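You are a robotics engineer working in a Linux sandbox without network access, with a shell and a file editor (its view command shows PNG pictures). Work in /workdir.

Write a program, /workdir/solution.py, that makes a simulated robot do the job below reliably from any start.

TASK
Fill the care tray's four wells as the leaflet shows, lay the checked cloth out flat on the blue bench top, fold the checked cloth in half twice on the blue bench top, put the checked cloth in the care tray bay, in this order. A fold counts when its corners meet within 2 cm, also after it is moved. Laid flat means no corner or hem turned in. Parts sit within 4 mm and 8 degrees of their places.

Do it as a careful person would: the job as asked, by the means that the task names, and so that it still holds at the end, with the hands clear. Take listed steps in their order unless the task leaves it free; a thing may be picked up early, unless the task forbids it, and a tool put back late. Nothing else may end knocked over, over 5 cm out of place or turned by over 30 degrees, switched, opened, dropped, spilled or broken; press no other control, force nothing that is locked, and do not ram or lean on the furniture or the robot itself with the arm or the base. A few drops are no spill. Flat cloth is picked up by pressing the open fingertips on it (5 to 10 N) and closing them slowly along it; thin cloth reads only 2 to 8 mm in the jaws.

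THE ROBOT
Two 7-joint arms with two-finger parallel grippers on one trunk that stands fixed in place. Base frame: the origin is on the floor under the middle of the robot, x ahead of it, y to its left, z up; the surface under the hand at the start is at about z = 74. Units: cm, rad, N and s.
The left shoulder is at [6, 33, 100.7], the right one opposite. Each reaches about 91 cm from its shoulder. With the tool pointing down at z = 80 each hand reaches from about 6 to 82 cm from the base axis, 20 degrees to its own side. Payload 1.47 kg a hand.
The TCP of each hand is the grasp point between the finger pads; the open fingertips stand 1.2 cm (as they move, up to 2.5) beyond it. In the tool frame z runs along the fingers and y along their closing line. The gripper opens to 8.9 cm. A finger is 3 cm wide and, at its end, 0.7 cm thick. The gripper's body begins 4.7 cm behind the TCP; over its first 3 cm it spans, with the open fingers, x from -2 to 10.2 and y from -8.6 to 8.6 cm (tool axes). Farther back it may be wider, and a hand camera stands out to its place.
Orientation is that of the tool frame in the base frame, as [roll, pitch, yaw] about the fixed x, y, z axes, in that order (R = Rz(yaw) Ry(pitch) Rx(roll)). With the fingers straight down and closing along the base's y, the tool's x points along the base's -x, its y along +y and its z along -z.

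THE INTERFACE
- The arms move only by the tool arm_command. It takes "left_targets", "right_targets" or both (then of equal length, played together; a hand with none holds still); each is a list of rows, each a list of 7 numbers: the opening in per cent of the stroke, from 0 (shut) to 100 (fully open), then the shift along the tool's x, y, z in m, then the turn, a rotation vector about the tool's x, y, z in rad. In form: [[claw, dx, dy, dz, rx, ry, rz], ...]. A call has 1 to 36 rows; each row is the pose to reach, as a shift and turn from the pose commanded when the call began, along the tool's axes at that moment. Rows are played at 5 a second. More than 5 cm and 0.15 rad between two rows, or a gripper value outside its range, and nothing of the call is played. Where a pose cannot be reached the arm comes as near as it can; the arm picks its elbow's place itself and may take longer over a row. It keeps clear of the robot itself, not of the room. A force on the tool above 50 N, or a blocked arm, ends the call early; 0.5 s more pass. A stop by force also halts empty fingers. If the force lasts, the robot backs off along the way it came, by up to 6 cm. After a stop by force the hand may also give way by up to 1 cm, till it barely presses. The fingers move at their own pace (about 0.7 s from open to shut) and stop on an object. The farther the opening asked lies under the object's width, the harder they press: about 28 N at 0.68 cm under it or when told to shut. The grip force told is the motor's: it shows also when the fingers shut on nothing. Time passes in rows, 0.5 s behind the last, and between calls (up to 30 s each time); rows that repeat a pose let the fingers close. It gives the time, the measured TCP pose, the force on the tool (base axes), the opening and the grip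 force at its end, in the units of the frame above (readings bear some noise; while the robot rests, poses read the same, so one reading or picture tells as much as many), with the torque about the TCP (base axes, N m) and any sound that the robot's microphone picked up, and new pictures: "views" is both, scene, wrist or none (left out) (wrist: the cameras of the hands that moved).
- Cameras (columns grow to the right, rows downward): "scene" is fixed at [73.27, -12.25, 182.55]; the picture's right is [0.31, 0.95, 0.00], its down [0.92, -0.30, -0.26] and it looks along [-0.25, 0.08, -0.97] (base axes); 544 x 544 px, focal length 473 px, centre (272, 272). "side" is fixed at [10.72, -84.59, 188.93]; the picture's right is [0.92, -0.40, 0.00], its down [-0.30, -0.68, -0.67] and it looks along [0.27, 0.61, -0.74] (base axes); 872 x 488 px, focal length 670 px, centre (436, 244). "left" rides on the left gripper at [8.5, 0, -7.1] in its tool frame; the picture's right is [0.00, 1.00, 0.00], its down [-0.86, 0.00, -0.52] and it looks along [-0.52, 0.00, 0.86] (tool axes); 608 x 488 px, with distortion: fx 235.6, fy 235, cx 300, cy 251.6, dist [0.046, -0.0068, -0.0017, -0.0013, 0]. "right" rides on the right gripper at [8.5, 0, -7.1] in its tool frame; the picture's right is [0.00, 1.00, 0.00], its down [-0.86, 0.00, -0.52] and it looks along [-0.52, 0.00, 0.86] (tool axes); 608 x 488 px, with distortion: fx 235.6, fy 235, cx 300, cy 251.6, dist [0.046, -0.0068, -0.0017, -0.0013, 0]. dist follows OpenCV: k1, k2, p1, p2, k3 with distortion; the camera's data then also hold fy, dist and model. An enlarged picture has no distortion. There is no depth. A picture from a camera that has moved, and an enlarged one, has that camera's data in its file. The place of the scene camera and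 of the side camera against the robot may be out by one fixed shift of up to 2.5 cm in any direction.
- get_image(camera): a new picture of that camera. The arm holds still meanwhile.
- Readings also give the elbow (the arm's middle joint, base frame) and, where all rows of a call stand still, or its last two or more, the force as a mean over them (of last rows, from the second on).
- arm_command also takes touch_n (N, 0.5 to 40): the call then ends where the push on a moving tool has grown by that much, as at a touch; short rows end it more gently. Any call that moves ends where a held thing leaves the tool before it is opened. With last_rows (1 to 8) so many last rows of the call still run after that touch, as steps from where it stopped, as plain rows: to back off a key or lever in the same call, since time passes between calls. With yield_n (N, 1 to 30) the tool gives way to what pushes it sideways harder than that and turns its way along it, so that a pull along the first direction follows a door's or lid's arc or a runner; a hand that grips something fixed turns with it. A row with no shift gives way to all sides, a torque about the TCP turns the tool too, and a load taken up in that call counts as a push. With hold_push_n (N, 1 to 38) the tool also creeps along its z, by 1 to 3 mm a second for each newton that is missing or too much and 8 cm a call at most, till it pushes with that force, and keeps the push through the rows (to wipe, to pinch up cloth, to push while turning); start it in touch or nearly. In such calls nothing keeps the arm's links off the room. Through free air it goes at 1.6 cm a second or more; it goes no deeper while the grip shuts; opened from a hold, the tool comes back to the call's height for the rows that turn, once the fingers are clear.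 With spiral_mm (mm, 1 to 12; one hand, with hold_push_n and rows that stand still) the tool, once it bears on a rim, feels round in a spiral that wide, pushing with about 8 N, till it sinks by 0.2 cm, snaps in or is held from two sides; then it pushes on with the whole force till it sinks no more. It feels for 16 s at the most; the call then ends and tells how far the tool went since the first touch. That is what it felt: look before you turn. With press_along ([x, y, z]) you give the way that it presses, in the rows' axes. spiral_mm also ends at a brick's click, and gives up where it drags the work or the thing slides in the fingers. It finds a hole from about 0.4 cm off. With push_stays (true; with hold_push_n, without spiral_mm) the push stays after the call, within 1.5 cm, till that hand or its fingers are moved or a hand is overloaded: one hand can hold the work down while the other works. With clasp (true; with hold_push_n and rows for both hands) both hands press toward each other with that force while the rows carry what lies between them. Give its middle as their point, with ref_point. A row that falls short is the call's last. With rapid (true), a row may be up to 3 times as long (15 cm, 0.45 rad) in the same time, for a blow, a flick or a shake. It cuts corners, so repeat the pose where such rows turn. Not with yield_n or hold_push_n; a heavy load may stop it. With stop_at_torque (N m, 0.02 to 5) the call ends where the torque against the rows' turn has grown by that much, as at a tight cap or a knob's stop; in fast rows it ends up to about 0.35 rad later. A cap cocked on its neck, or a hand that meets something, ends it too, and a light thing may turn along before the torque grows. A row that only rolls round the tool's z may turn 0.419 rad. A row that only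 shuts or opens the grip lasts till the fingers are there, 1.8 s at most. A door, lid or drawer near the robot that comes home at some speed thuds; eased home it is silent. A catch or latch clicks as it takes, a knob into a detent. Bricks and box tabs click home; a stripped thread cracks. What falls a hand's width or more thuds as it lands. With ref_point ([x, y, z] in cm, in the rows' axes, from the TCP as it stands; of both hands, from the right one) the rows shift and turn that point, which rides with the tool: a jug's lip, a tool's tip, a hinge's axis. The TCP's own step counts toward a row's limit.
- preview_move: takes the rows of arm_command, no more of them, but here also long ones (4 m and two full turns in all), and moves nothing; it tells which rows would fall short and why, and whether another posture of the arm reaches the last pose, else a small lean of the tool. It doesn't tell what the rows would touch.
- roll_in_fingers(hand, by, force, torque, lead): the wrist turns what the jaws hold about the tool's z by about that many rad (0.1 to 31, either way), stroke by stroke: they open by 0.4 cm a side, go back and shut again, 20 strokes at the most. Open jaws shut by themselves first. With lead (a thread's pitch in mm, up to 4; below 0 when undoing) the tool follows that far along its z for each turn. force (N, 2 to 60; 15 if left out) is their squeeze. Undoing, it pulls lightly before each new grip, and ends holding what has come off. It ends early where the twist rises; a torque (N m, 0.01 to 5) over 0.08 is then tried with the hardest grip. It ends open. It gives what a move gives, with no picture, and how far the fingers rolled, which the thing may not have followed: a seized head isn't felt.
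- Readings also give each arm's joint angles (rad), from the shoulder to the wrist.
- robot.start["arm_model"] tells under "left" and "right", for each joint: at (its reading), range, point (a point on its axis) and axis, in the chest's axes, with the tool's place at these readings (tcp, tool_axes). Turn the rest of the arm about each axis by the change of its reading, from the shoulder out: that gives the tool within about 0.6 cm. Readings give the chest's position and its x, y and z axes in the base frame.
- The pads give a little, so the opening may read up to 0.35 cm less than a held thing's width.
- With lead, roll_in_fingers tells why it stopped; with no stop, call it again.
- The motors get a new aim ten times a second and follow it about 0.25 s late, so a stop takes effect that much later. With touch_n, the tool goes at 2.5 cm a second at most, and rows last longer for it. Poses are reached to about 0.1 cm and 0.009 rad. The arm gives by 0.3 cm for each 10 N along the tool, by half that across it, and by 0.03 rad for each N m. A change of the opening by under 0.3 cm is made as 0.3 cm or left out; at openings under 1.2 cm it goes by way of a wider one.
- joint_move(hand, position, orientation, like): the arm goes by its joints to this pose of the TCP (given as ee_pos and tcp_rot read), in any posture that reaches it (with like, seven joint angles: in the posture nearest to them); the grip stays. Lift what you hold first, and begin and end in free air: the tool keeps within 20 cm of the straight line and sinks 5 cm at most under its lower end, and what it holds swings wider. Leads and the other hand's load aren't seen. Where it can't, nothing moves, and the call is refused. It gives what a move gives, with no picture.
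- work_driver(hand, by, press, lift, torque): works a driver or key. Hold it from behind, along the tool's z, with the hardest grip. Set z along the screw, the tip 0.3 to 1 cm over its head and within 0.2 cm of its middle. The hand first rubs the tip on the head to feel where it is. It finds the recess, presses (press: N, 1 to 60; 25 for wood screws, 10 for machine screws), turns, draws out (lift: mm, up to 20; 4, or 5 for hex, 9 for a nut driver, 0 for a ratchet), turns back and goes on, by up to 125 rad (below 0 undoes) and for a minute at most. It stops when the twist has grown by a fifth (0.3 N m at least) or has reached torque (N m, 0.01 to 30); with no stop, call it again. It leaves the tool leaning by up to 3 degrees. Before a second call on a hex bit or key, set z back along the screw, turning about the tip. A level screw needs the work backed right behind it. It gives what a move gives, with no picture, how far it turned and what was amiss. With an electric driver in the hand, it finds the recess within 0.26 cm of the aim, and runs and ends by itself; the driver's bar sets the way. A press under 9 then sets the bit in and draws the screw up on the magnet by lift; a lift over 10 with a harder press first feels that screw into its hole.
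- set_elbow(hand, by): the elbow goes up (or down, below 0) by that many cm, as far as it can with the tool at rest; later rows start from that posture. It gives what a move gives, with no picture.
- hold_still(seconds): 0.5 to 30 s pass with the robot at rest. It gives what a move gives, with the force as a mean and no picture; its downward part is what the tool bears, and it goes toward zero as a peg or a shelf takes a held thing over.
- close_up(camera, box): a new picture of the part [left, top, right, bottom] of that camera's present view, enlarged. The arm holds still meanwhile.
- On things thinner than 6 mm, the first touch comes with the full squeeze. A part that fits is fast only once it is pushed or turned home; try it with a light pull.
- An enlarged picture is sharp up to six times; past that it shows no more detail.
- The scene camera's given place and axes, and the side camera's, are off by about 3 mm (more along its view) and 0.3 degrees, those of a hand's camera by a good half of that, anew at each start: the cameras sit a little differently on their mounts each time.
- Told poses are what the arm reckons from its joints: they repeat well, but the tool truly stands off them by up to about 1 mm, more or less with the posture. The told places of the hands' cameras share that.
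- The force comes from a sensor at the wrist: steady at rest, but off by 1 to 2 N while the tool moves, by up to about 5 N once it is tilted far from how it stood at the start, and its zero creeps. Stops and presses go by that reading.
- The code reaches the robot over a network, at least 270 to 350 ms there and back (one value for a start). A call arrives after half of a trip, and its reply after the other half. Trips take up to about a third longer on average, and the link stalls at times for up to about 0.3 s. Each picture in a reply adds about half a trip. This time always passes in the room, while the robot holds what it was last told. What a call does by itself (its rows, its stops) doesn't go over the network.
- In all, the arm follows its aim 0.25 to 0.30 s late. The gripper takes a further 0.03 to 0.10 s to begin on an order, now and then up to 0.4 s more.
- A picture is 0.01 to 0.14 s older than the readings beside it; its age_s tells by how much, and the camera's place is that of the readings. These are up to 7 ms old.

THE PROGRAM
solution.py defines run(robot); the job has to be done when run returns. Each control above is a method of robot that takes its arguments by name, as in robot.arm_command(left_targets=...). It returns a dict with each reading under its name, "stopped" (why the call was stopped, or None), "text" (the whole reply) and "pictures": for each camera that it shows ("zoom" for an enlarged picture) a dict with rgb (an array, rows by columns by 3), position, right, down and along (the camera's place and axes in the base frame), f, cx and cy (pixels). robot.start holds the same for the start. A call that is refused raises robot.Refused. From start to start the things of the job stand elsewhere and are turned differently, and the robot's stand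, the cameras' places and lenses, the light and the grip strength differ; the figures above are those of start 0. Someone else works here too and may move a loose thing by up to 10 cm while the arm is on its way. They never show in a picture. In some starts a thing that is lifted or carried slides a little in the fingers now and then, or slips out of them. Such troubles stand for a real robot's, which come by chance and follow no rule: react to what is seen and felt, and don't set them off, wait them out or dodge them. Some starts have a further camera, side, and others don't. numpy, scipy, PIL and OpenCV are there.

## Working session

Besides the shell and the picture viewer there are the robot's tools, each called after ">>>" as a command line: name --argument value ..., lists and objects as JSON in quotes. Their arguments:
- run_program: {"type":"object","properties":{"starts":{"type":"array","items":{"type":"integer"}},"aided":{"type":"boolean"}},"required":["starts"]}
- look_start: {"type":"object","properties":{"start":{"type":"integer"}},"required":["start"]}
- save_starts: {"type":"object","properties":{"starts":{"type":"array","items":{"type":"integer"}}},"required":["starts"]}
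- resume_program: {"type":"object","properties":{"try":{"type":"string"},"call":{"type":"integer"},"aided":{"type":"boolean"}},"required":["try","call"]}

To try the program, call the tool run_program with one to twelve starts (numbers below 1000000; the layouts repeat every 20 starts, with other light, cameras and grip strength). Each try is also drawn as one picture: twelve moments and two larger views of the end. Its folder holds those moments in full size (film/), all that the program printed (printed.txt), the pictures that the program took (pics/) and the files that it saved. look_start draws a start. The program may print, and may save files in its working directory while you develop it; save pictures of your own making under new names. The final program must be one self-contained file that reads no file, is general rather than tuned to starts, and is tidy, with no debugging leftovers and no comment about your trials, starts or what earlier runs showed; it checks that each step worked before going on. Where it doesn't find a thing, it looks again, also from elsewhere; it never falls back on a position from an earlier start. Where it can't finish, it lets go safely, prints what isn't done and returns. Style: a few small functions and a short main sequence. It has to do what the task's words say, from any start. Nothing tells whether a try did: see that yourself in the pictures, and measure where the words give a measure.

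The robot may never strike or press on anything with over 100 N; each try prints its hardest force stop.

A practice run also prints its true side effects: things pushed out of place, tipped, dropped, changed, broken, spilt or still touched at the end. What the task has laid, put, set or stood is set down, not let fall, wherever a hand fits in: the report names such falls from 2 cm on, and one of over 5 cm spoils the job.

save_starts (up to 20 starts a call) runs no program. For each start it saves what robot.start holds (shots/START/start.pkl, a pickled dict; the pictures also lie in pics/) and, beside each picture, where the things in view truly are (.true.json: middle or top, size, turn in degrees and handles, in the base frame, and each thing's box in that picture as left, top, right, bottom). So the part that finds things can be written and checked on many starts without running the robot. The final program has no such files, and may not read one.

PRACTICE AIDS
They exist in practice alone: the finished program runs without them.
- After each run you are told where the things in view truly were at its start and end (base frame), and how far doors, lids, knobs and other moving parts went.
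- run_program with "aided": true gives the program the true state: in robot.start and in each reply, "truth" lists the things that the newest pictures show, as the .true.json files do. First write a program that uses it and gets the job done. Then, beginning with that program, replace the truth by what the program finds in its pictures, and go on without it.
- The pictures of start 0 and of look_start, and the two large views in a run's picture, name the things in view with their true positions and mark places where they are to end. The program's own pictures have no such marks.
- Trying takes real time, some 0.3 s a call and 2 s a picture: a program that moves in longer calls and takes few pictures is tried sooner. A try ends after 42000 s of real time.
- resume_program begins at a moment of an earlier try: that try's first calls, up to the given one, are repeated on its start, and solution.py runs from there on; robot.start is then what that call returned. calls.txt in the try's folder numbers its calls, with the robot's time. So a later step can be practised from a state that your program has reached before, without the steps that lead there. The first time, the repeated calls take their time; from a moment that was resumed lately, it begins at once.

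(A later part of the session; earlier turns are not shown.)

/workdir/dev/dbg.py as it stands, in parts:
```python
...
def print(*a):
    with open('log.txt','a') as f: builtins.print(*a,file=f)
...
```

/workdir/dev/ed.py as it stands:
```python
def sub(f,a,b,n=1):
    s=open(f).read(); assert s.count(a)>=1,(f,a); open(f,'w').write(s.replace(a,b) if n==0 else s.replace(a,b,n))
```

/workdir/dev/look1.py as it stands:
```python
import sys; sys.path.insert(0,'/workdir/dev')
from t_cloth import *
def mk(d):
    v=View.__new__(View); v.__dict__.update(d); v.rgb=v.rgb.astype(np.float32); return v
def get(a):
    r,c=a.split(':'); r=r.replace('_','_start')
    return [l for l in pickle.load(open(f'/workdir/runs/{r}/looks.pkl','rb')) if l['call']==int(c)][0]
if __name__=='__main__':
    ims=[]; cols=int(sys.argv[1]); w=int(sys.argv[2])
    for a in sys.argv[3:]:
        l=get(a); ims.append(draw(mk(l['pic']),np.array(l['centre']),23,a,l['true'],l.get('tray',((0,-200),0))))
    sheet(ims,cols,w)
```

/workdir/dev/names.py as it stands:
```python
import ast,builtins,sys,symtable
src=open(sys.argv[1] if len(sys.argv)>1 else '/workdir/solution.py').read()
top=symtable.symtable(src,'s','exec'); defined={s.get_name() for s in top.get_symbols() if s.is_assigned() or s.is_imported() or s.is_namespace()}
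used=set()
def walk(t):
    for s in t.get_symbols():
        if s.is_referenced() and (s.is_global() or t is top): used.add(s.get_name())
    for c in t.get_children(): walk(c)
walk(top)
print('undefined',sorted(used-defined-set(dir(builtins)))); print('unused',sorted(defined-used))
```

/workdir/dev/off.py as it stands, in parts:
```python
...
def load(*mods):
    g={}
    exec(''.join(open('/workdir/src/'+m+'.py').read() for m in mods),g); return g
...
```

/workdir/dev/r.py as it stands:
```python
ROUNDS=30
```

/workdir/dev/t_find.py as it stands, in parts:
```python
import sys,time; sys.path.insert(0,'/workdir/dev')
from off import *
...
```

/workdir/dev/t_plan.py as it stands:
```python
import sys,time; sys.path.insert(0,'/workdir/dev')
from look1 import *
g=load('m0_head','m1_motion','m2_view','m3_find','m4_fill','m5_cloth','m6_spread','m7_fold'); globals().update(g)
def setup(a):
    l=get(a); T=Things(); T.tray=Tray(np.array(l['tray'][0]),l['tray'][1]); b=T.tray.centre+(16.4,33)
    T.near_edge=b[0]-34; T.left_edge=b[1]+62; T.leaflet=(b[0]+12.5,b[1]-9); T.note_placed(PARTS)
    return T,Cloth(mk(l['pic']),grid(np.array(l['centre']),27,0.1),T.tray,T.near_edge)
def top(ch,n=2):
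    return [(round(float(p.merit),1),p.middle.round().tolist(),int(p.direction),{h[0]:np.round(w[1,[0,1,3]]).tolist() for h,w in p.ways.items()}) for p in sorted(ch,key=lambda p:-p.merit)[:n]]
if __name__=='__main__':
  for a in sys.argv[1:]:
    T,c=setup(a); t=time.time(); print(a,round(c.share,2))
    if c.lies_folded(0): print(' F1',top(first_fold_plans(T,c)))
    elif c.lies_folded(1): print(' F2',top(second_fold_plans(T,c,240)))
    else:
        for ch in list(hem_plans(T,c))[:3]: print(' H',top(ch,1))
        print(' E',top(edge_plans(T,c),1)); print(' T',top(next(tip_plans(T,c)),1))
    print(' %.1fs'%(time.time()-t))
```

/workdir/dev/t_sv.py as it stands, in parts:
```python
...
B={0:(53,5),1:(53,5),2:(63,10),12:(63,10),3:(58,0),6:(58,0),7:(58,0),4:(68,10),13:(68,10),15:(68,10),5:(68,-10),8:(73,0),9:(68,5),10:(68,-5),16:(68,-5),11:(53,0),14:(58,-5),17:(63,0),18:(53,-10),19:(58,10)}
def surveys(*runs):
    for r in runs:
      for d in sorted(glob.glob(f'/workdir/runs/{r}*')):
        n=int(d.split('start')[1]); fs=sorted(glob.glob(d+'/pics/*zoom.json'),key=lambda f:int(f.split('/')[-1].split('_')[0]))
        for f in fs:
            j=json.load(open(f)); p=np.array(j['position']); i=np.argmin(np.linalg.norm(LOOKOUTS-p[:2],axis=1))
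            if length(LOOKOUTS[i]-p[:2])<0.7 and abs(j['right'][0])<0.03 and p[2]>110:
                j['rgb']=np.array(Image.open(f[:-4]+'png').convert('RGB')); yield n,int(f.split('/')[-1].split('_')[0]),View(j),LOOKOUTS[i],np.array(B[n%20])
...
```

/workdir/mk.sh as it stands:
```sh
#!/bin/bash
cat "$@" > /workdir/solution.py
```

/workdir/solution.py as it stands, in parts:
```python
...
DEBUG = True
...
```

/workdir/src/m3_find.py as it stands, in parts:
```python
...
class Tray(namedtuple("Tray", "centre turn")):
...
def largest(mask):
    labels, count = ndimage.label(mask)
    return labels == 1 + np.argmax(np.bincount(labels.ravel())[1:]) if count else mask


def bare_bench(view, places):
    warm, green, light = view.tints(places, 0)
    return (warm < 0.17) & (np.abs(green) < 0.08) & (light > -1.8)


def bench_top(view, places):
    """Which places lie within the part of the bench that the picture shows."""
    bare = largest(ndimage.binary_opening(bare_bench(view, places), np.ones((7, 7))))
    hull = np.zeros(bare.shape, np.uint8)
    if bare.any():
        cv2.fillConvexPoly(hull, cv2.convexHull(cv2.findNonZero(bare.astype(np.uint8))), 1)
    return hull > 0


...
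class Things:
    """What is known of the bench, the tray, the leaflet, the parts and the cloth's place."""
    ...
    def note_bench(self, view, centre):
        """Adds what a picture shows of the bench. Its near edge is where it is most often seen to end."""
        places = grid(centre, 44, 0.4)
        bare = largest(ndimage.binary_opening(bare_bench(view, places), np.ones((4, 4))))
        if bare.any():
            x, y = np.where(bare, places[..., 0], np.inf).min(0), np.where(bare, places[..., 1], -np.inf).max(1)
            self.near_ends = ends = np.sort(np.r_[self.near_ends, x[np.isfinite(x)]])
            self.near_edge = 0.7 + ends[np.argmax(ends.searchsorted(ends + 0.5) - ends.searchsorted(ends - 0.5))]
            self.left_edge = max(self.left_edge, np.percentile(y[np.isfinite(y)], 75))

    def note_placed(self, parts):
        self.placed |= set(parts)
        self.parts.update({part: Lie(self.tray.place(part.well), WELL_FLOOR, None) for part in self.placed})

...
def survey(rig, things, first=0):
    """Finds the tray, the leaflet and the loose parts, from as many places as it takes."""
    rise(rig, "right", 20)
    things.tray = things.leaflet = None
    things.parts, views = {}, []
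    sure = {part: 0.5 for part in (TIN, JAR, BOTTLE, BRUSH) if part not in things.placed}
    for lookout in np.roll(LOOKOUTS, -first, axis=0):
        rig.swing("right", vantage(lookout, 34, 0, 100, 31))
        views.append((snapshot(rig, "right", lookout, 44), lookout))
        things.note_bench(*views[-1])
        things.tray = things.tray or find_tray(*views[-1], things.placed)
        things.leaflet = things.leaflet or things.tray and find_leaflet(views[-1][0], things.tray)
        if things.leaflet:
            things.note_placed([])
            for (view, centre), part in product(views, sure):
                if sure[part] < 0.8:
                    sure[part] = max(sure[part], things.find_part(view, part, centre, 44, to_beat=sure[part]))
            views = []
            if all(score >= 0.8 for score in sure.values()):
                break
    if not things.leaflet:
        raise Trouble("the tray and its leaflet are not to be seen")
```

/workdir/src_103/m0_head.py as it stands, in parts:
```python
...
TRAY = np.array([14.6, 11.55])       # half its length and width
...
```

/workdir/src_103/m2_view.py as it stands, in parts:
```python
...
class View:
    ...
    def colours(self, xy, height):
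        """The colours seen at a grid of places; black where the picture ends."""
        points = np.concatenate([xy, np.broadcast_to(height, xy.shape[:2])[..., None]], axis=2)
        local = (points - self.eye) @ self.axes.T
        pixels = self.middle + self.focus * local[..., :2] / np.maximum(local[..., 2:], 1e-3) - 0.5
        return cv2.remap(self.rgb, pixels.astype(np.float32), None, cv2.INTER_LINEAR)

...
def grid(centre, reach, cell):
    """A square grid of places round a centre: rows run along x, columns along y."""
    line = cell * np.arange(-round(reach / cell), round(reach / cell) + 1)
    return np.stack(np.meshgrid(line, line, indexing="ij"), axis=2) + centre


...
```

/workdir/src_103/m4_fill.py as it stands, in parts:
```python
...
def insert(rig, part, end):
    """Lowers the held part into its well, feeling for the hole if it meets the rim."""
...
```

View /workdir/view/a.png

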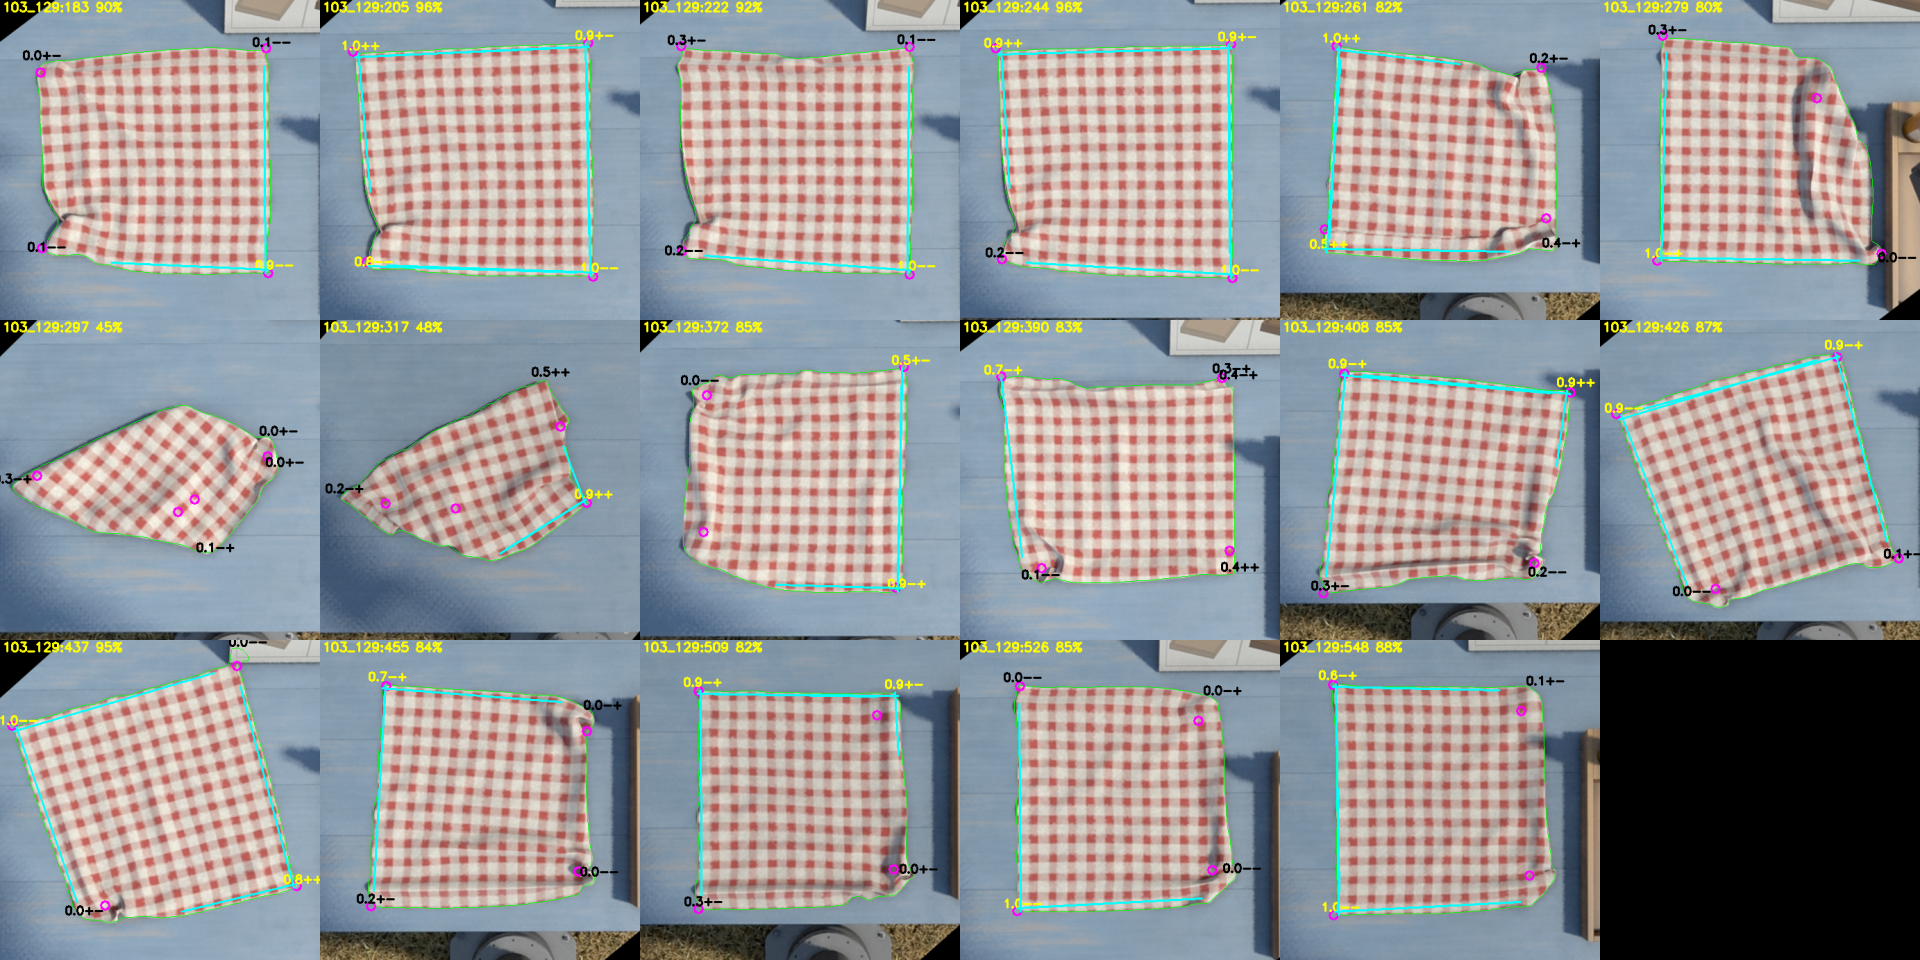

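```bash
cd /workdir && cat dev/t_sv.py dev/ed.py && cat > /tmp/e1.py <<'EOF'
import sys; sys.path.insert(0,'/workdir/dev')
from ed import sub
sub('src/m3_find.py','''        """Adds what a picture shows of the bench. Its near edge is where it is most often seen to end."""''','''        """Adds what a picture shows of the bench. Its near edge is where it is most often seen to end beside the tray."""''')
sub('src/m3_find.py','''        if bare.any():
            x, y = np.where(bare, places[..., 0], np.inf).min(0), np.where(bare, places[..., 1], -np.inf).max(1)
''','''        bare &= np.abs(places[..., 1] - self.tray.centre[1]) > TRAY[0]
        if bare.any():
            x, y = np.where(bare, places[..., 0], np.inf).min(0), np.where(bare, places[..., 1], -np.inf).max(1)
''')
sub('src/m3_find.py','''        things.note_bench(*views[-1])
        things.tray''','''        things.tray''')
sub('src/m3_find.py','''            things.note_placed([])
            for (view''','''            things.note_bench(*views[-1])
            things.note_placed([])
            for (view''')
EOF
python3 /tmp/e1.py; ./mk.sh src/m[0-7]*.py dev/dbg.py dev/r.py
```

```text
from t_plan import *
import json,glob,re
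from PIL import Image
B={0:(53,5),1:(53,5),2:(63,10),12:(63,10),3:(58,0),6:(58,0),7:(58,0),4:(68,10),13:(68,10),15:(68,10),5:(68,-10),8:(73,0),9:(68,5),10:(68,-5),16:(68,-5),11:(53,0),14:(58,-5),17:(63,0),18:(53,-10),19:(58,10)}
def surveys(*runs):
    for r in runs:
      for d in sorted(glob.glob(f'/workdir/runs/{r}*')):
        n=int(d.split('start')[1]); fs=sorted(glob.glob(d+'/pics/*zoom.json'),key=lambda f:int(f.split('/')[-1].split('_')[0]))
        for f in fs:
            j=json.load(open(f)); p=np.array(j['position']); i=np.argmin(np.linalg.norm(LOOKOUTS-p[:2],axis=1))
            if length(LOOKOUTS[i]-p[:2])<0.7 and abs(j['right'][0])<0.03 and p[2]>110:
                j['rgb']=np.array(Image.open(f[:-4]+'png').convert('RGB')); yield n,int(f.split('/')[-1].split('_')[0]),View(j),LOOKOUTS[i],np.array(B[n%20])
def find2(view,near,reach,placed):
    shapes=[(np.vstack([oblong(TRAY),oblong(np.full(2,BAY_HALF),BAY)]),RIM,3)]
    shapes+=[(circle(p.rounds[0][1],p.well),WELL_FLOOR+p.rounds[0][0],1) if p in placed else (circle(p.radius+PLAY,p.well),RIM,1) for p in PARTS]
    places=grid(near,reach,0.2)
    sc=sum(w*edge_match(view,o,h,places,0) for o,h,w in shapes)/7
    return sc,places
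def find1(view,near,reach,placed,bay):
    outline=np.vstack([oblong(TRAY)]+[oblong(np.full(2,BAY_HALF),BAY)]*bay+[circle(p.radius+PLAY,p.well) for p in PARTS if not(bay and p in placed)])
    places=grid(near,reach,0.2); return edge_match(view,outline,RIM,places,0),places
if __name__=='__main__':
  R=[]
  for n,i,v,c,b in surveys('096','103'):
    if np.abs(b+(-16.4,-33)-c).max()>29: continue
    placed=PARTS if i>190 else ()
    row=[n,i]
    for sc,pl in (find1(v,c,30,placed,0),find1(v,c,30,placed,1),find2(v,c,30,placed)):
        d=np.linalg.norm(pl-b-(-16.4,-33),axis=2); row+=[sc[d<.5].max(),sc[d>.7].max()]
    R.append(row)
  R=np.array(R); np.set_printoptions(precision=2,suppress=True)
  for late in (0,1):
    S=R[(R[:,1]>190)==late]; print(len(S))
    for k in (2,4,6): print('  min true %.2f'%S[:,k].min(),'margins',np.sort(S[:,k]-S[:,k+1])[:6])
def sub(f,a,b,n=1):
    s=open(f).read(); assert s.count(a)>=1,(f,a); open(f,'w').write(s.replace(a,b) if n==0 else s.replace(a,b,n))
```

```bash
cd /workdir && cat > dev/t_sv4.py <<'EOF'
from t_sv import *
from look1 import mk
for r in ('096','103'):
  S={}
  for n,i,v,c,b in surveys(r): S.setdefault(n,[]).append((i,v,c))
  for n,L in S.items():
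    b=np.array(B[n%20]); th=Things(); th.tray=Tray(b+(-16.4,-33),0)
    L+=[(l['call'],mk(l['pic']),np.array(l['centre'])) for l in pickle.load(open(f'/workdir/runs/{r}_start{n}/looks.pkl','rb'))]
    E=[]
    for i,v,c in sorted(L,key=lambda a:a[0]):
        th.note_bench(v,c); E.append(th.near_edge-b[0]+34.5)
    print(n,'%.1f..%.1f'%(min(E),max(E)),'left %.0f'%(th.left_edge-b[1]),end=' | ')
EOF
cd dev && time python3 t_sv4.py
```

```text
104 0.4..0.4 left 62 | 105 0.0..0.4 left 62 | 106 0.0..0.5 left 62 | 107 0.4..0.8 left 62 | 108 0.4..0.6 left 63 | 109 0.2..0.5 left 62 | 110 0.4..0.5 left 62 | 111 0.2..0.7 left 62 | 112 0.6..1.0 left 62 | 113 0.4..1.2 left 63 | 116 0.4..0.8 left 62 | 118 -0.2..0.1 left 63 | 114 0.4..2.4 left 62 | 115 0.3..0.4 left 62 | 117 0.2..0.6 left 62 | 119 0.5..0.8 left 62 | 120 0.2..0.6 left 62 | 121 0.2..2.6 left 62 | 122 0.2..0.9 left 62 | 123 0.4..0.4 left 62 | 124 0.3..0.5 left 62 | 129 0.3..0.8 left 62 | 136 0.0..0.5 left 62 | 138 -0.2..3.0 left 62 | 
real	0m3.734s
user	0m2.913s
sys	0m0.963s
```

```bash
cd /workdir/dev && cat > /tmp/t5.py <<'EOF'
import sys; sys.path.insert(0,'/workdir/dev')
from t_sv import *
from look1 import mk
ims=[]
for n in (114,121,138):
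    L=[(i,v,c) for _,i,v,c,b in surveys(f'103_start{n}')]
    b=np.array(B[n%20]); th=Things(); th.tray=Tray(b+(-16.4,-33),0)
    L+=[(l['call'],mk(l['pic']),np.array(l['centre'])) for l in pickle.load(open(f'/workdir/runs/103_start{n}/looks.pkl','rb'))]
    E=[];k=0
    for i,v,c in sorted(L,key=lambda a:a[0]):
        th.note_bench(v,c); e=th.near_edge-b[0]+34.5; E.append((i,c.round().tolist(),round(e,1)))
        if e>1.5 and not k:
            k=1; p=grid(c,44,.4); bare=largest(ndimage.binary_opening(bare_bench(v,p),np.ones((4,4))))
            im=v.colours(grid(c,44,.15),0); m=cv2.resize(bare.astype('u1'),im.shape[:2],interpolation=0)>0; im[m,1]*=1.25
            ims.append(np.clip(im[::-1,::-1],0,255).astype('u1'))
    print(n,E[:9])
Image.fromarray(np.hstack(ims)).save('/workdir/view/a.png')
EOF
python3 /tmp/t5.py
```

```text
114 [(5, [52.0, -25.0], np.float64(0.4)), (8, [60.0, -8.0], np.float64(2.4)), (10, [60.0, -42.0], np.float64(2.4)), (83, [51.0, 22.0], np.float64(0.5)), (102, [47.0, 11.0], np.float64(0.5)), (120, [49.0, 2.0], np.float64(0.5)), (131, [45.0, 3.0], np.float64(0.5)), (142, [49.0, 4.0], np.float64(0.5)), (159, [47.0, 4.0], np.float64(0.5))]
121 [(5, [52.0, -25.0], np.float64(0.2)), (73, [48.0, 34.0], np.float64(2.6)), (92, [48.0, 24.0], np.float64(0.4)), (108, [49.0, 24.0], np.float64(0.7)), (128, [41.0, 17.0], np.float64(0.7)), (146, [49.0, 14.0], np.float64(0.7)), (157, [45.0, 13.0], np.float64(0.7)), (168, [46.0, 13.0], np.float64(0.7)), (187, [48.0, 14.0], np.float64(0.7))]
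138 [(5, [52.0, -25.0], np.float64(-0.2)), (8, [60.0, -8.0], np.float64(2.6)), (10, [60.0, -42.0], np.float64(3.0)), (82, [43.0, 27.0], np.float64(0.1)), (103, [45.0, 14.0], np.float64(0.1)), (121, [43.0, 3.0], np.float64(0.1)), (138, [49.0, 4.0], np.float64(0.1)), (149, [44.0, 4.0], np.float64(0.1)), (160, [46.0, 4.0], np.float64(0.1))]
```

View /workdir/view/a.png

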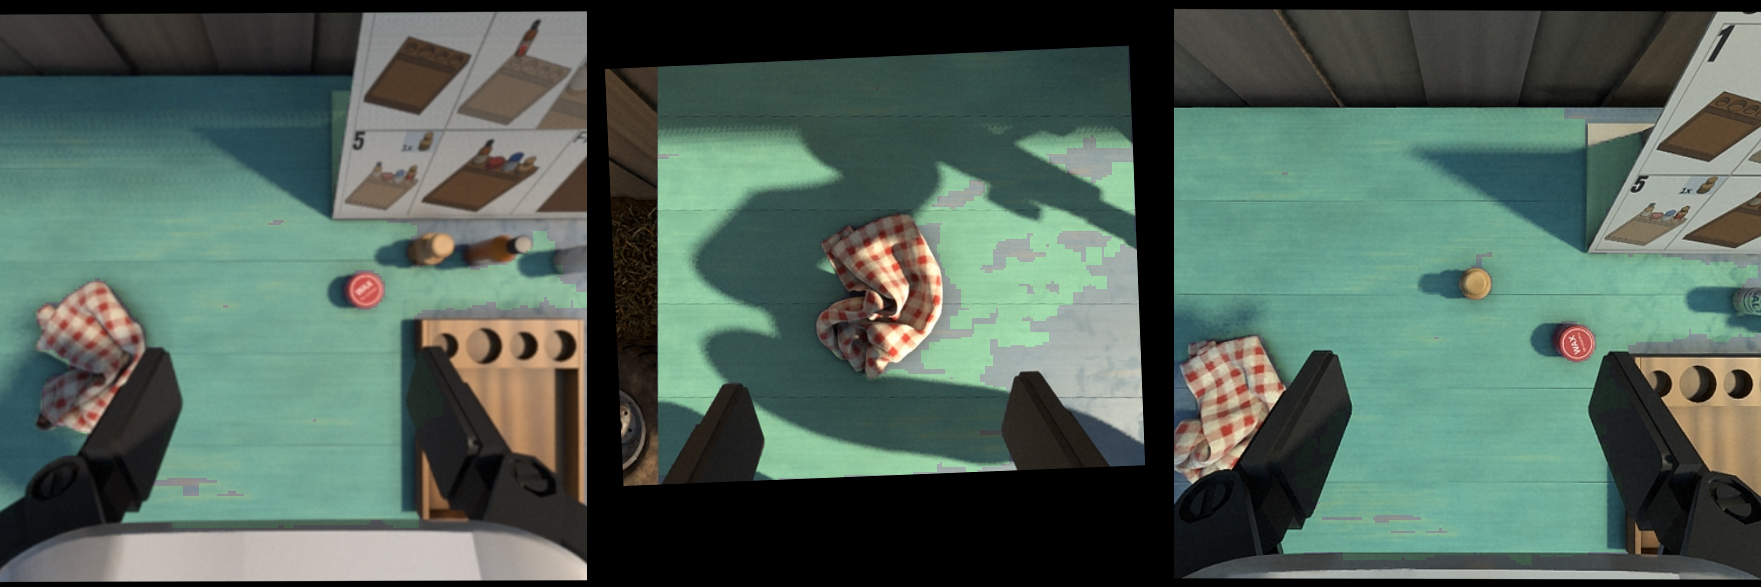

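```bash
cd /workdir && cat > /tmp/e1.py <<'EOF'
import sys; sys.path.insert(0,'/workdir/dev')
from ed import sub
sub('src/m3_find.py','''Its near edge is where it is most often seen to end beside the tray."""''','''Its near edge is the nearest line at which it is often seen to end."""''')
sub('src/m3_find.py','''        bare &= np.abs(places[..., 1] - self.tray.centre[1]) > TRAY[0]
''','')
sub('src/m3_find.py','''            self.near_edge = 0.7 + ends[np.argmax(ends.searchsorted(ends + 0.5) - ends.searchsorted(ends - 0.5))]
''','''            often = ends.searchsorted(ends + 0.1) - ends.searchsorted(ends - 0.7)
            self.near_edge = 0.9 + ends[np.argmax(often > often.max() / 3)]
''')
EOF
python3 /tmp/e1.py; ./mk.sh src/m[0-7]*.py dev/dbg.py dev/r.py; cd dev;  python3 t_sv4.py
```

```text
104 0.2..0.4 left 62 | 105 0.2..0.6 left 62 | 106 0.2..0.6 left 62 | 107 0.5..1.0 left 62 | 108 0.2..0.4 left 63 | 109 0.3..0.6 left 62 | 110 0.5..0.6 left 62 | 111 0.4..0.8 left 62 | 112 0.4..0.8 left 62 | 113 0.6..1.0 left 63 | 116 0.4..0.6 left 62 | 118 -0.1..0.0 left 63 | 114 0.2..0.6 left 62 | 115 0.5..0.6 left 62 | 117 0.3..0.6 left 62 | 119 0.6..1.0 left 62 | 120 0.3..0.4 left 62 | 121 0.4..0.8 left 62 | 122 0.4..0.8 left 62 | 123 0.5..1.0 left 62 | 124 0.2..0.6 left 62 | 129 0.4..0.6 left 62 | 136 0.4..0.6 left 62 | 138 0.0..0.3 left 62 | 
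```

```bash
cd /workdir && cat > final.sh <<'EOF'
#!/bin/bash
cd /workdir
cat src/m[0-7]*.py | grep -v DEBUG | sed 's/except self.robot.Refused as e:/except self.robot.Refused:/' > solution.py
python3 dev/names.py; python3 -m py_compile solution.py && wc -l solution.py
EOF
chmod +x final.sh && ./final.sh && grep -n "print(\|open(\|truth" solution.py; rm -rf src_104; cp -r src src_104
```

```text
undefined []
unused ['HIGH', 'run']
1550 solution.py
1543:        print("Done: the wells are filled and the folded cloth lies in the bay.")
1545:        print("Not done:", trouble)
```

>>> run_program --starts '[140,141,142,143,144,145,146,147,148,149,150,151]'

```text
start 140: the program ran to its end; ended at 561 s after 227 calls; force stops 0; side effects: none; picture: runs/104_start140/film.png
truly, at the start (base frame, cm): flax oil bottle middle [57.7, -36.7, 78.9], turned -12.0 degrees; wax tin middle [56.4, -3.4, 75.7], turned 177.0 degrees; scouring salt jar middle [47.9, -3.6, 77.5], turned -53.0 degrees; pot brush middle [53.1, -12.7, 77.5], turned 180.0 degrees; checked cloth middle [46.1, 40.6, 75.6], its own corners [[41.1, 45.5, 74.1], [33.6, 39.7, 74.9], [53.9, 40.8, 74.1], [52.5, 50.4, 74.1]], 29% lying open; blue bench top top [53.0, 5.0, 74.0], turned -90.0 degrees; care tray bay top [33.6, -28.0, 74.6], turned -90.0 degrees; care tray middle [36.6, -28.0, 75.4], turned -90.0 degrees; leaflet middle [75.8, -27.3, 87.3], turned -89.0 degrees
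truly, at the end (base frame, cm): flax oil bottle middle [47.4, -19.6, 80.3], turned -8.0 degrees; wax tin middle [47.4, -25.3, 77.1], turned 47.0 degrees; scouring salt jar middle [47.4, -30.7, 78.9], turned -61.0 degrees; pot brush middle [47.3, -35.9, 78.9], turned 63.0 degrees; checked cloth middle [33.4, -27.5, 75.0], its own corners [[41.8, -19.9, 75.3], [41.4, -19.3, 75.2], [41.3, -19.2, 75.0], [41.5, -20.3, 74.7]], 27% lying open; blue bench top top [53.0, 5.0, 74.0], turned -90.0 degrees; care tray bay top [33.5, -27.8, 74.6], turned -90.0 degrees; care tray middle [36.5, -27.8, 75.4], turned -90.0 degrees; leaflet middle [75.8, -27.3, 87.3], turned -89.0 degrees
Done: the wells are filled and the folded cloth lies in the bay.

start 141: the program ran to its end; ended at 529 s after 223 calls; force stops 0; side effects: none; picture: runs/104_start141/film.png
truly, at the start (base frame, cm): flax oil bottle middle [58.6, -4.9, 78.9], turned -87.0 degrees; wax tin middle [47.1, -9.7, 75.7], turned -107.0 degrees; scouring salt jar middle [55.4, -44.1, 77.5], turned 109.0 degrees; pot brush middle [59.6, -28.4, 77.5], turned 105.0 degrees; checked cloth middle [46.2, 34.8, 75.7], its own corners [[42.7, 39.3, 74.1], [34.9, 35.6, 74.7], [52.8, 34.6, 74.7], [55.0, 43.1, 74.1]], 28% lying open; blue bench top top [53.0, 5.0, 74.0], turned -90.0 degrees; care tray bay top [33.5, -28.0, 74.6], turned -90.0 degrees; care tray middle [36.6, -28.0, 75.4], turned -90.0 degrees; leaflet middle [75.9, -28.8, 87.3], turned -90.0 degrees
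truly, at the end (base frame, cm): flax oil bottle middle [47.4, -19.6, 80.3], turned -84.0 degrees; wax tin middle [47.4, -25.4, 77.1], turned 124.0 degrees; scouring salt jar middle [47.4, -31.0, 78.9], turned 112.0 degrees; pot brush middle [47.4, -36.2, 78.9], turned 110.0 degrees; checked cloth middle [33.7, -27.9, 75.0], its own corners [[41.9, -20.5, 74.7], [42.0, -20.3, 75.1], [42.0, -20.0, 74.9], [41.7, -20.0, 74.7]], 26% lying open; blue bench top top [53.0, 5.0, 74.0], turned -90.0 degrees; care tray bay top [33.5, -28.0, 74.6], turned -90.0 degrees; care tray middle [36.6, -28.0, 75.4], turned -90.0 degrees; leaflet middle [75.9, -28.8, 87.3], turned -90.0 degrees
Done: the wells are filled and the folded cloth lies in the bay.

start 142: the program ran to its end; ended at 519 s after 223 calls; force stops 0; side effects: none; picture: runs/104_start142/film.png
truly, at the start (base frame, cm): flax oil bottle middle [59.7, -39.8, 78.9], turned 18.0 degrees; wax tin middle [56.9, 8.3, 75.7], turned 19.0 degrees; scouring salt jar middle [65.5, -24.8, 77.5], turned 177.0 degrees; pot brush middle [59.8, -3.3, 77.5], turned -91.0 degrees; checked cloth middle [58.6, 44.3, 75.7], its own corners [[53.2, 51.0, 74.1], [46.3, 44.6, 75.2], [68.2, 44.4, 74.1], [64.5, 54.7, 74.1]], 28% lying open; blue bench top top [63.0, 10.0, 74.0], turned -90.0 degrees; care tray bay top [43.6, -23.0, 74.6], turned -90.0 degrees; care tray middle [46.6, -23.0, 75.4], turned -90.0 degrees
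truly, at the end (base frame, cm): flax oil bottle middle [57.4, -14.8, 80.3], turned 15.0 degrees; wax tin middle [57.5, -20.3, 77.1], turned -70.0 degrees; scouring salt jar middle [57.5, -25.9, 78.9], turned -121.0 degrees; pot brush middle [57.4, -31.3, 78.9], turned -149.0 degrees; checked cloth middle [43.5, -22.8, 75.0], its own corners [[51.5, -14.8, 74.8], [51.5, -15.3, 74.7], [51.7, -15.1, 75.5], [51.2, -14.8, 75.4]], 27% lying open; blue bench top top [63.0, 10.0, 74.0], turned -90.0 degrees; care tray bay top [43.5, -23.0, 74.6], turned -90.0 degrees; care tray middle [46.6, -23.0, 75.4], turned -90.0 degrees
Done: the wells are filled and the folded cloth lies in the bay.

start 143: the program ran to its end; ended at 1005 s after 404 calls; force stops 0; side effects: none; picture: runs/104_start143/film.png
truly, at the start (base frame, cm): flax oil bottle middle [66.1, -22.9, 78.9], turned -64.0 degrees; wax tin middle [69.4, -8.2, 75.7], turned 157.0 degrees; scouring salt jar middle [65.4, -45.6, 77.5], turned -87.0 degrees; pot brush middle [64.6, -38.9, 77.5], turned -122.0 degrees; checked cloth middle [44.5, 33.4, 75.7], its own corners [[41.4, 37.7, 74.1], [33.1, 35.7, 74.9], [51.4, 32.4, 74.1], [55.0, 39.3, 74.1]], 27% lying open; blue bench top top [58.0, 0.0, 74.0], turned -90.0 degrees; care tray bay top [38.5, -33.0, 74.6], turned -90.0 degrees; care tray middle [41.6, -33.0, 75.4], turned -90.0 degrees
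truly, at the end (base frame, cm): flax oil bottle middle [52.5, -24.7, 80.3], turned -14.0 degrees; wax tin middle [52.4, -30.3, 77.1], turned -6.0 degrees; scouring salt jar middle [52.5, -35.9, 78.9], turned -85.0 degrees; pot brush middle [52.6, -41.2, 78.9], turned -116.0 degrees; checked cloth middle [37.6, -32.7, 75.0], its own corners [[29.8, -24.8, 75.1], [29.9, -24.6, 75.4], [29.4, -24.9, 75.8], [30.0, -25.1, 74.8]], 26% lying open; blue bench top top [58.0, 0.0, 74.0], turned -90.0 degrees; care tray bay top [38.6, -33.0, 74.6], turned -90.0 degrees; care tray middle [41.6, -33.0, 75.4], turned -90.0 degrees
Done: the wells are filled and the folded cloth lies in the bay.

start 144: the program ran to its end; ended at 593 s after 252 calls; force stops 0; side effects: none; picture: runs/104_start144/film.png
truly, at the start (base frame, cm): flax oil bottle middle [72.5, -37.0, 78.9], turned 89.0 degrees; wax tin middle [75.0, -29.1, 75.7], turned 40.0 degrees; scouring salt jar middle [75.0, -15.7, 77.5], turned -99.0 degrees; pot brush middle [58.3, 4.4, 77.5], turned -80.0 degrees; checked cloth middle [55.7, 42.4, 75.8], its own corners [[52.4, 47.2, 74.1], [45.4, 43.4, 75.5], [62.3, 42.5, 74.1], [67.7, 47.9, 74.4]], 25% lying open; blue bench top top [68.0, 10.0, 74.0], turned -90.0 degrees; care tray bay top [48.5, -23.0, 74.6], turned -90.0 degrees; pizza box lid flap middle [55.0, -94.5, 74.1], turned to 0.0 degrees (shut 90.0, open 0.0)
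truly, at the end (base frame, cm): flax oil bottle middle [62.4, -14.8, 80.3], turned 93.0 degrees; wax tin middle [62.5, -20.3, 77.1], turned 86.0 degrees; scouring salt jar middle [62.4, -25.8, 78.9], turned -105.0 degrees; pot brush middle [62.3, -31.1, 78.9], turned -76.0 degrees; checked cloth middle [48.2, -23.4, 75.0], its own corners [[56.5, -16.1, 75.1], [56.0, -15.2, 75.1], [55.4, -14.8, 74.9], [55.7, -15.5, 74.7]], 26% lying open; blue bench top top [68.0, 10.0, 74.0], turned -90.0 degrees; care tray bay top [48.5, -23.0, 74.6], turned -90.0 degrees; care tray middle [51.6, -23.0, 75.4], turned -90.0 degrees
truly, parts that move: pizza box lid flap turns from 90 (shut) to 0 (open) degrees: 0 at the start, 0 to 0 on the way, 0 at the end
Done: the wells are filled and the folded cloth lies in the bay.

start 145: the program ran to its end; ended at 1290 s after 515 calls; force stops 0; side effects: none; picture: runs/104_start145/film.png
truly, at the start (base frame, cm): flax oil bottle middle [76.1, -35.3, 78.9], turned -162.0 degrees; wax tin middle [69.3, -23.1, 75.7], turned -96.0 degrees; scouring salt jar middle [61.2, -20.7, 77.5], turned -159.0 degrees; pot brush middle [75.3, -47.6, 77.5], turned -82.0 degrees; checked cloth middle [62.7, 27.4, 75.7], its own corners [[57.9, 33.8, 74.1], [50.0, 25.6, 74.9], [71.4, 27.7, 74.1], [69.3, 39.1, 74.1]], 31% lying open; blue bench top top [68.0, -10.0, 74.0], turned -90.0 degrees; care tray bay top [48.6, -43.0, 74.6], turned -90.0 degrees; care tray middle [51.6, -43.0, 75.4], turned -90.0 degrees
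truly, at the end (base frame, cm): flax oil bottle middle [62.3, -34.7, 80.3], turned -161.0 degrees; wax tin middle [62.5, -40.3, 77.1], turned -126.0 degrees; scouring salt jar middle [62.4, -45.8, 78.9], turned -111.0 degrees; pot brush middle [62.4, -51.0, 78.9], turned -161.0 degrees; checked cloth middle [48.0, -42.9, 75.0], its own corners [[55.9, -34.9, 75.4], [55.6, -34.6, 75.1], [55.9, -34.7, 74.9], [55.8, -34.8, 74.7]], 26% lying open; blue bench top top [68.0, -10.0, 74.0], turned -90.0 degrees; care tray bay top [48.5, -43.0, 74.6], turned -90.0 degrees; care tray middle [51.6, -43.0, 75.4], turned -90.0 degrees
Done: the wells are filled and the folded cloth lies in the bay.

start 146: the program ran to its end; ended at 833 s after 339 calls; force stops 0; side effects: none; picture: runs/104_start146/film.png
truly, at the start (base frame, cm): flax oil bottle middle [63.5, -37.0, 78.9], turned -154.0 degrees; wax tin middle [52.9, -11.5, 75.7], turned -103.0 degrees; scouring salt jar middle [65.8, -28.6, 77.5], turned -156.0 degrees; pot brush middle [60.6, -2.4, 77.5], turned -149.0 degrees; checked cloth middle [50.9, 31.3, 75.4], its own corners [[45.5, 31.2, 74.1], [42.0, 23.6, 74.7], [55.5, 34.8, 74.1], [51.1, 44.0, 74.1]], 30% lying open; blue bench top top [58.0, 0.0, 74.0], turned -90.0 degrees; care tray bay top [38.5, -33.0, 74.6], turned -90.0 degrees; care tray middle [41.6, -33.0, 75.4], turned -90.0 degrees
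truly, at the end (base frame, cm): flax oil bottle middle [52.4, -24.8, 80.3], turned -150.0 degrees; wax tin middle [52.4, -30.3, 77.1], turned -157.0 degrees; scouring salt jar middle [52.4, -35.9, 78.9], turned 117.0 degrees; pot brush middle [52.5, -41.1, 78.9], turned -150.0 degrees; checked cloth middle [38.2, -32.7, 75.0], its own corners [[30.7, -24.8, 74.7], [31.2, -24.3, 74.7], [30.4, -24.3, 74.8], [30.5, -24.5, 75.0]], 25% lying open; blue bench top top [58.0, 0.0, 74.0], turned -90.0 degrees; care tray bay top [38.5, -33.0, 74.6], turned -90.0 degrees; care tray middle [41.6, -33.0, 75.4], turned -90.0 degrees
Done: the wells are filled and the folded cloth lies in the bay.

start 147: the program ran to its end; ended at 698 s after 296 calls; force stops 0; side effects: none; picture: runs/104_start147/film.png
truly, at the start (base frame, cm): flax oil bottle middle [65.0, -30.2, 78.9], turned -162.0 degrees; wax tin middle [63.6, -40.9, 75.7], turned 57.0 degrees; scouring salt jar middle [52.6, -4.7, 77.5], turned -157.0 degrees; pot brush middle [49.8, -15.9, 77.5], turned -45.0 degrees; checked cloth middle [51.6, 28.5, 75.7], its own corners [[46.4, 29.5, 74.1], [41.1, 23.2, 75.3], [57.6, 31.5, 74.1], [52.1, 39.7, 74.1]], 27% lying open; blue bench top top [58.0, 0.0, 74.0], turned -90.0 degrees; care tray bay top [38.5, -33.0, 74.6], turned -90.0 degrees; care tray middle [41.6, -33.0, 75.4], turned -90.0 degrees
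truly, at the end (base frame, cm): flax oil bottle middle [52.5, -24.6, 80.3], turned -115.0 degrees; wax tin middle [52.5, -30.2, 77.1], turned 96.0 degrees; scouring salt jar middle [52.4, -35.9, 78.9], turned -158.0 degrees; pot brush middle [52.4, -41.1, 78.9], turned 154.0 degrees; checked cloth middle [37.9, -32.5, 75.0], its own corners [[30.2, -24.2, 76.0], [30.5, -24.5, 74.8], [30.3, -24.2, 75.0], [30.3, -24.1, 75.7]], 26% lying open; blue bench top top [58.0, 0.0, 74.0], turned -90.0 degrees; care tray bay top [38.5, -33.0, 74.6], turned -90.0 degrees; care tray middle [41.6, -33.0, 75.4], turned -90.0 degrees
Done: the wells are filled and the folded cloth lies in the bay.

start 148: the program ran to its end; ended at 676 s after 267 calls; force stops 0; side effects: none; picture: runs/104_start148/film.png
truly, at the start (base frame, cm): flax oil bottle middle [76.1, -24.0, 78.9], turned 114.0 degrees; wax tin middle [75.5, -46.4, 75.7], turned 88.0 degrees; scouring salt jar middle [76.5, -32.6, 77.5], turned 84.0 degrees; pot brush middle [61.5, -3.1, 77.5], turned 11.0 degrees; checked cloth middle [58.5, 41.4, 75.8], its own corners [[53.7, 42.2, 74.1], [49.6, 36.0, 75.1], [64.9, 45.5, 74.1], [60.3, 53.4, 74.1]], 26% lying open; blue bench top top [73.0, 0.0, 74.0], turned -90.0 degrees; care tray bay top [53.5, -33.0, 74.6], turned -90.0 degrees
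truly, at the end (base frame, cm): flax oil bottle middle [67.5, -25.0, 80.3], turned 17.0 degrees; wax tin middle [67.4, -30.4, 77.1], turned 9.0 degrees; scouring salt jar middle [67.3, -36.0, 78.9], turned -7.0 degrees; pot brush middle [67.2, -41.3, 78.9], turned 13.0 degrees; checked cloth middle [53.1, -32.7, 75.0], its own corners [[61.0, -24.3, 74.9], [60.7, -24.3, 74.7], [61.3, -25.1, 74.7], [60.8, -25.0, 75.5]], 27% lying open; blue bench top top [73.0, 0.0, 74.0], turned -90.0 degrees; care tray bay top [53.4, -33.0, 74.6], turned -91.0 degrees; care tray middle [56.5, -33.1, 75.4], turned -91.0 degrees
Done: the wells are filled and the folded cloth lies in the bay.

start 149: the program ran to its end; ended at 1099 s after 452 calls; force stops 0; side effects: none; picture: runs/104_start149/film.png
truly, at the start (base frame, cm): flax oil bottle middle [70.5, -28.9, 78.9], turned -106.0 degrees; wax tin middle [72.2, -10.5, 75.7], turned -6.0 degrees; scouring salt jar middle [61.4, -11.1, 77.5], turned -177.0 degrees; pot brush middle [69.2, -43.8, 77.5], turned 105.0 degrees; checked cloth middle [55.7, 36.2, 75.7], its own corners [[48.5, 40.3, 74.1], [44.8, 31.4, 75.0], [59.8, 41.4, 77.7], [57.6, 47.1, 74.1]], 23% lying open; blue bench top top [68.0, 5.0, 74.0], turned -90.0 degrees; care tray bay top [48.5, -28.0, 74.6], turned -90.0 degrees; care tray middle [51.6, -28.0, 75.4], turned -90.0 degrees
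truly, at the end (base frame, cm): flax oil bottle middle [62.2, -19.8, 80.3], turned -38.0 degrees; wax tin middle [62.1, -25.2, 77.1], turned 138.0 degrees; scouring salt jar middle [62.1, -31.1, 78.9], turned 42.0 degrees; pot brush middle [62.0, -36.2, 78.9], turned 104.0 degrees; checked cloth middle [48.2, -27.5, 75.0], its own corners [[55.9, -19.1, 74.8], [56.3, -19.6, 74.8], [56.5, -20.0, 74.7], [54.4, -21.0, 77.3]], 26% lying open; blue bench top top [68.0, 5.0, 74.0], turned -90.0 degrees; care tray bay top [48.2, -28.0, 74.6], turned -90.0 degrees; care tray middle [51.3, -28.0, 75.4], turned -90.0 degrees
Done: the wells are filled and the folded cloth lies in the bay.

start 150: the program ran to its end; ended at 556 s after 225 calls; force stops 0; side effects: none; picture: runs/104_start150/film.png
truly, at the start (base frame, cm): flax oil bottle middle [71.7, -32.0, 78.9], turned 9.0 degrees; wax tin middle [76.9, -11.2, 75.7], turned -89.0 degrees; scouring salt jar middle [66.7, -9.6, 77.5], turned 69.0 degrees; pot brush middle [56.8, -16.6, 77.5], turned 94.0 degrees; checked cloth middle [61.8, 29.6, 75.7], its own corners [[56.7, 32.2, 74.1], [50.5, 26.9, 75.0], [67.8, 32.3, 74.4], [66.9, 39.3, 74.1]], 26% lying open; blue bench top top [68.0, -5.0, 74.0], turned -90.0 degrees; care tray bay top [48.5, -38.0, 74.6], turned -90.0 degrees; care tray middle [51.6, -38.0, 75.4], turned -90.0 degrees; leaflet middle [91.5, -32.3, 87.3], turned -90.0 degrees
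truly, at the end (base frame, cm): flax oil bottle middle [62.6, -29.7, 80.3], turned 8.0 degrees; wax tin middle [62.5, -35.3, 77.1], turned -36.0 degrees; scouring salt jar middle [62.5, -40.9, 78.9], turned 67.0 degrees; pot brush middle [62.5, -46.2, 78.9], turned 127.0 degrees; checked cloth middle [48.9, -37.4, 75.0], its own corners [[57.4, -29.8, 75.1], [56.8, -29.2, 75.0], [56.6, -29.4, 74.8], [56.6, -30.0, 74.7]], 27% lying open; blue bench top top [68.0, -5.0, 74.0], turned -90.0 degrees; care tray bay top [48.5, -38.0, 74.6], turned -90.0 degrees; care tray middle [51.6, -38.0, 75.4], turned -90.0 degrees
Done: the wells are filled and the folded cloth lies in the bay.

start 151: the program ran to its end; ended at 663 s after 291 calls; force stops 0; side effects: none; picture: runs/104_start151/film.png
truly, at the start (base frame, cm): flax oil bottle middle [58.5, -43.7, 78.9], turned -39.0 degrees; wax tin middle [50.7, -7.1, 75.7], turned 80.0 degrees; scouring salt jar middle [59.1, -36.5, 77.5], turned -49.0 degrees; pot brush middle [57.6, -21.6, 77.5], turned 89.0 degrees; checked cloth middle [41.1, 31.4, 75.7], its own corners [[36.4, 34.2, 74.1], [30.5, 27.9, 74.7], [46.6, 33.7, 75.7], [49.1, 41.2, 74.4]], 26% lying open; blue bench top top [53.0, 0.0, 74.0], turned -90.0 degrees; care tray bay top [33.6, -33.0, 74.6], turned -90.0 degrees; leaflet middle [75.5, -29.0, 87.3], turned -90.0 degrees; care tray middle [36.6, -33.0, 75.4], turned -90.0 degrees
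truly, at the end (base frame, cm): flax oil bottle middle [47.6, -24.7, 80.3], turned -37.0 degrees; wax tin middle [47.5, -30.2, 77.1], turned 90.0 degrees; scouring salt jar middle [47.4, -35.9, 78.9], turned 18.0 degrees; pot brush middle [47.6, -41.1, 78.9], turned 77.0 degrees; checked cloth middle [33.0, -32.7, 75.0], its own corners [[25.9, -24.3, 74.8], [25.3, -24.2, 75.0], [25.0, -24.5, 75.4], [25.7, -24.8, 74.7]], 26% lying open; blue bench top top [53.0, 0.0, 74.0], turned -90.0 degrees; care tray bay top [33.6, -33.0, 74.6], turned -90.0 degrees; care tray middle [36.6, -33.0, 75.4], turned -90.0 degrees; leaflet middle [75.5, -29.0, 87.3], turned -90.0 degrees
Done: the wells are filled and the folded cloth lies in the bay.
```

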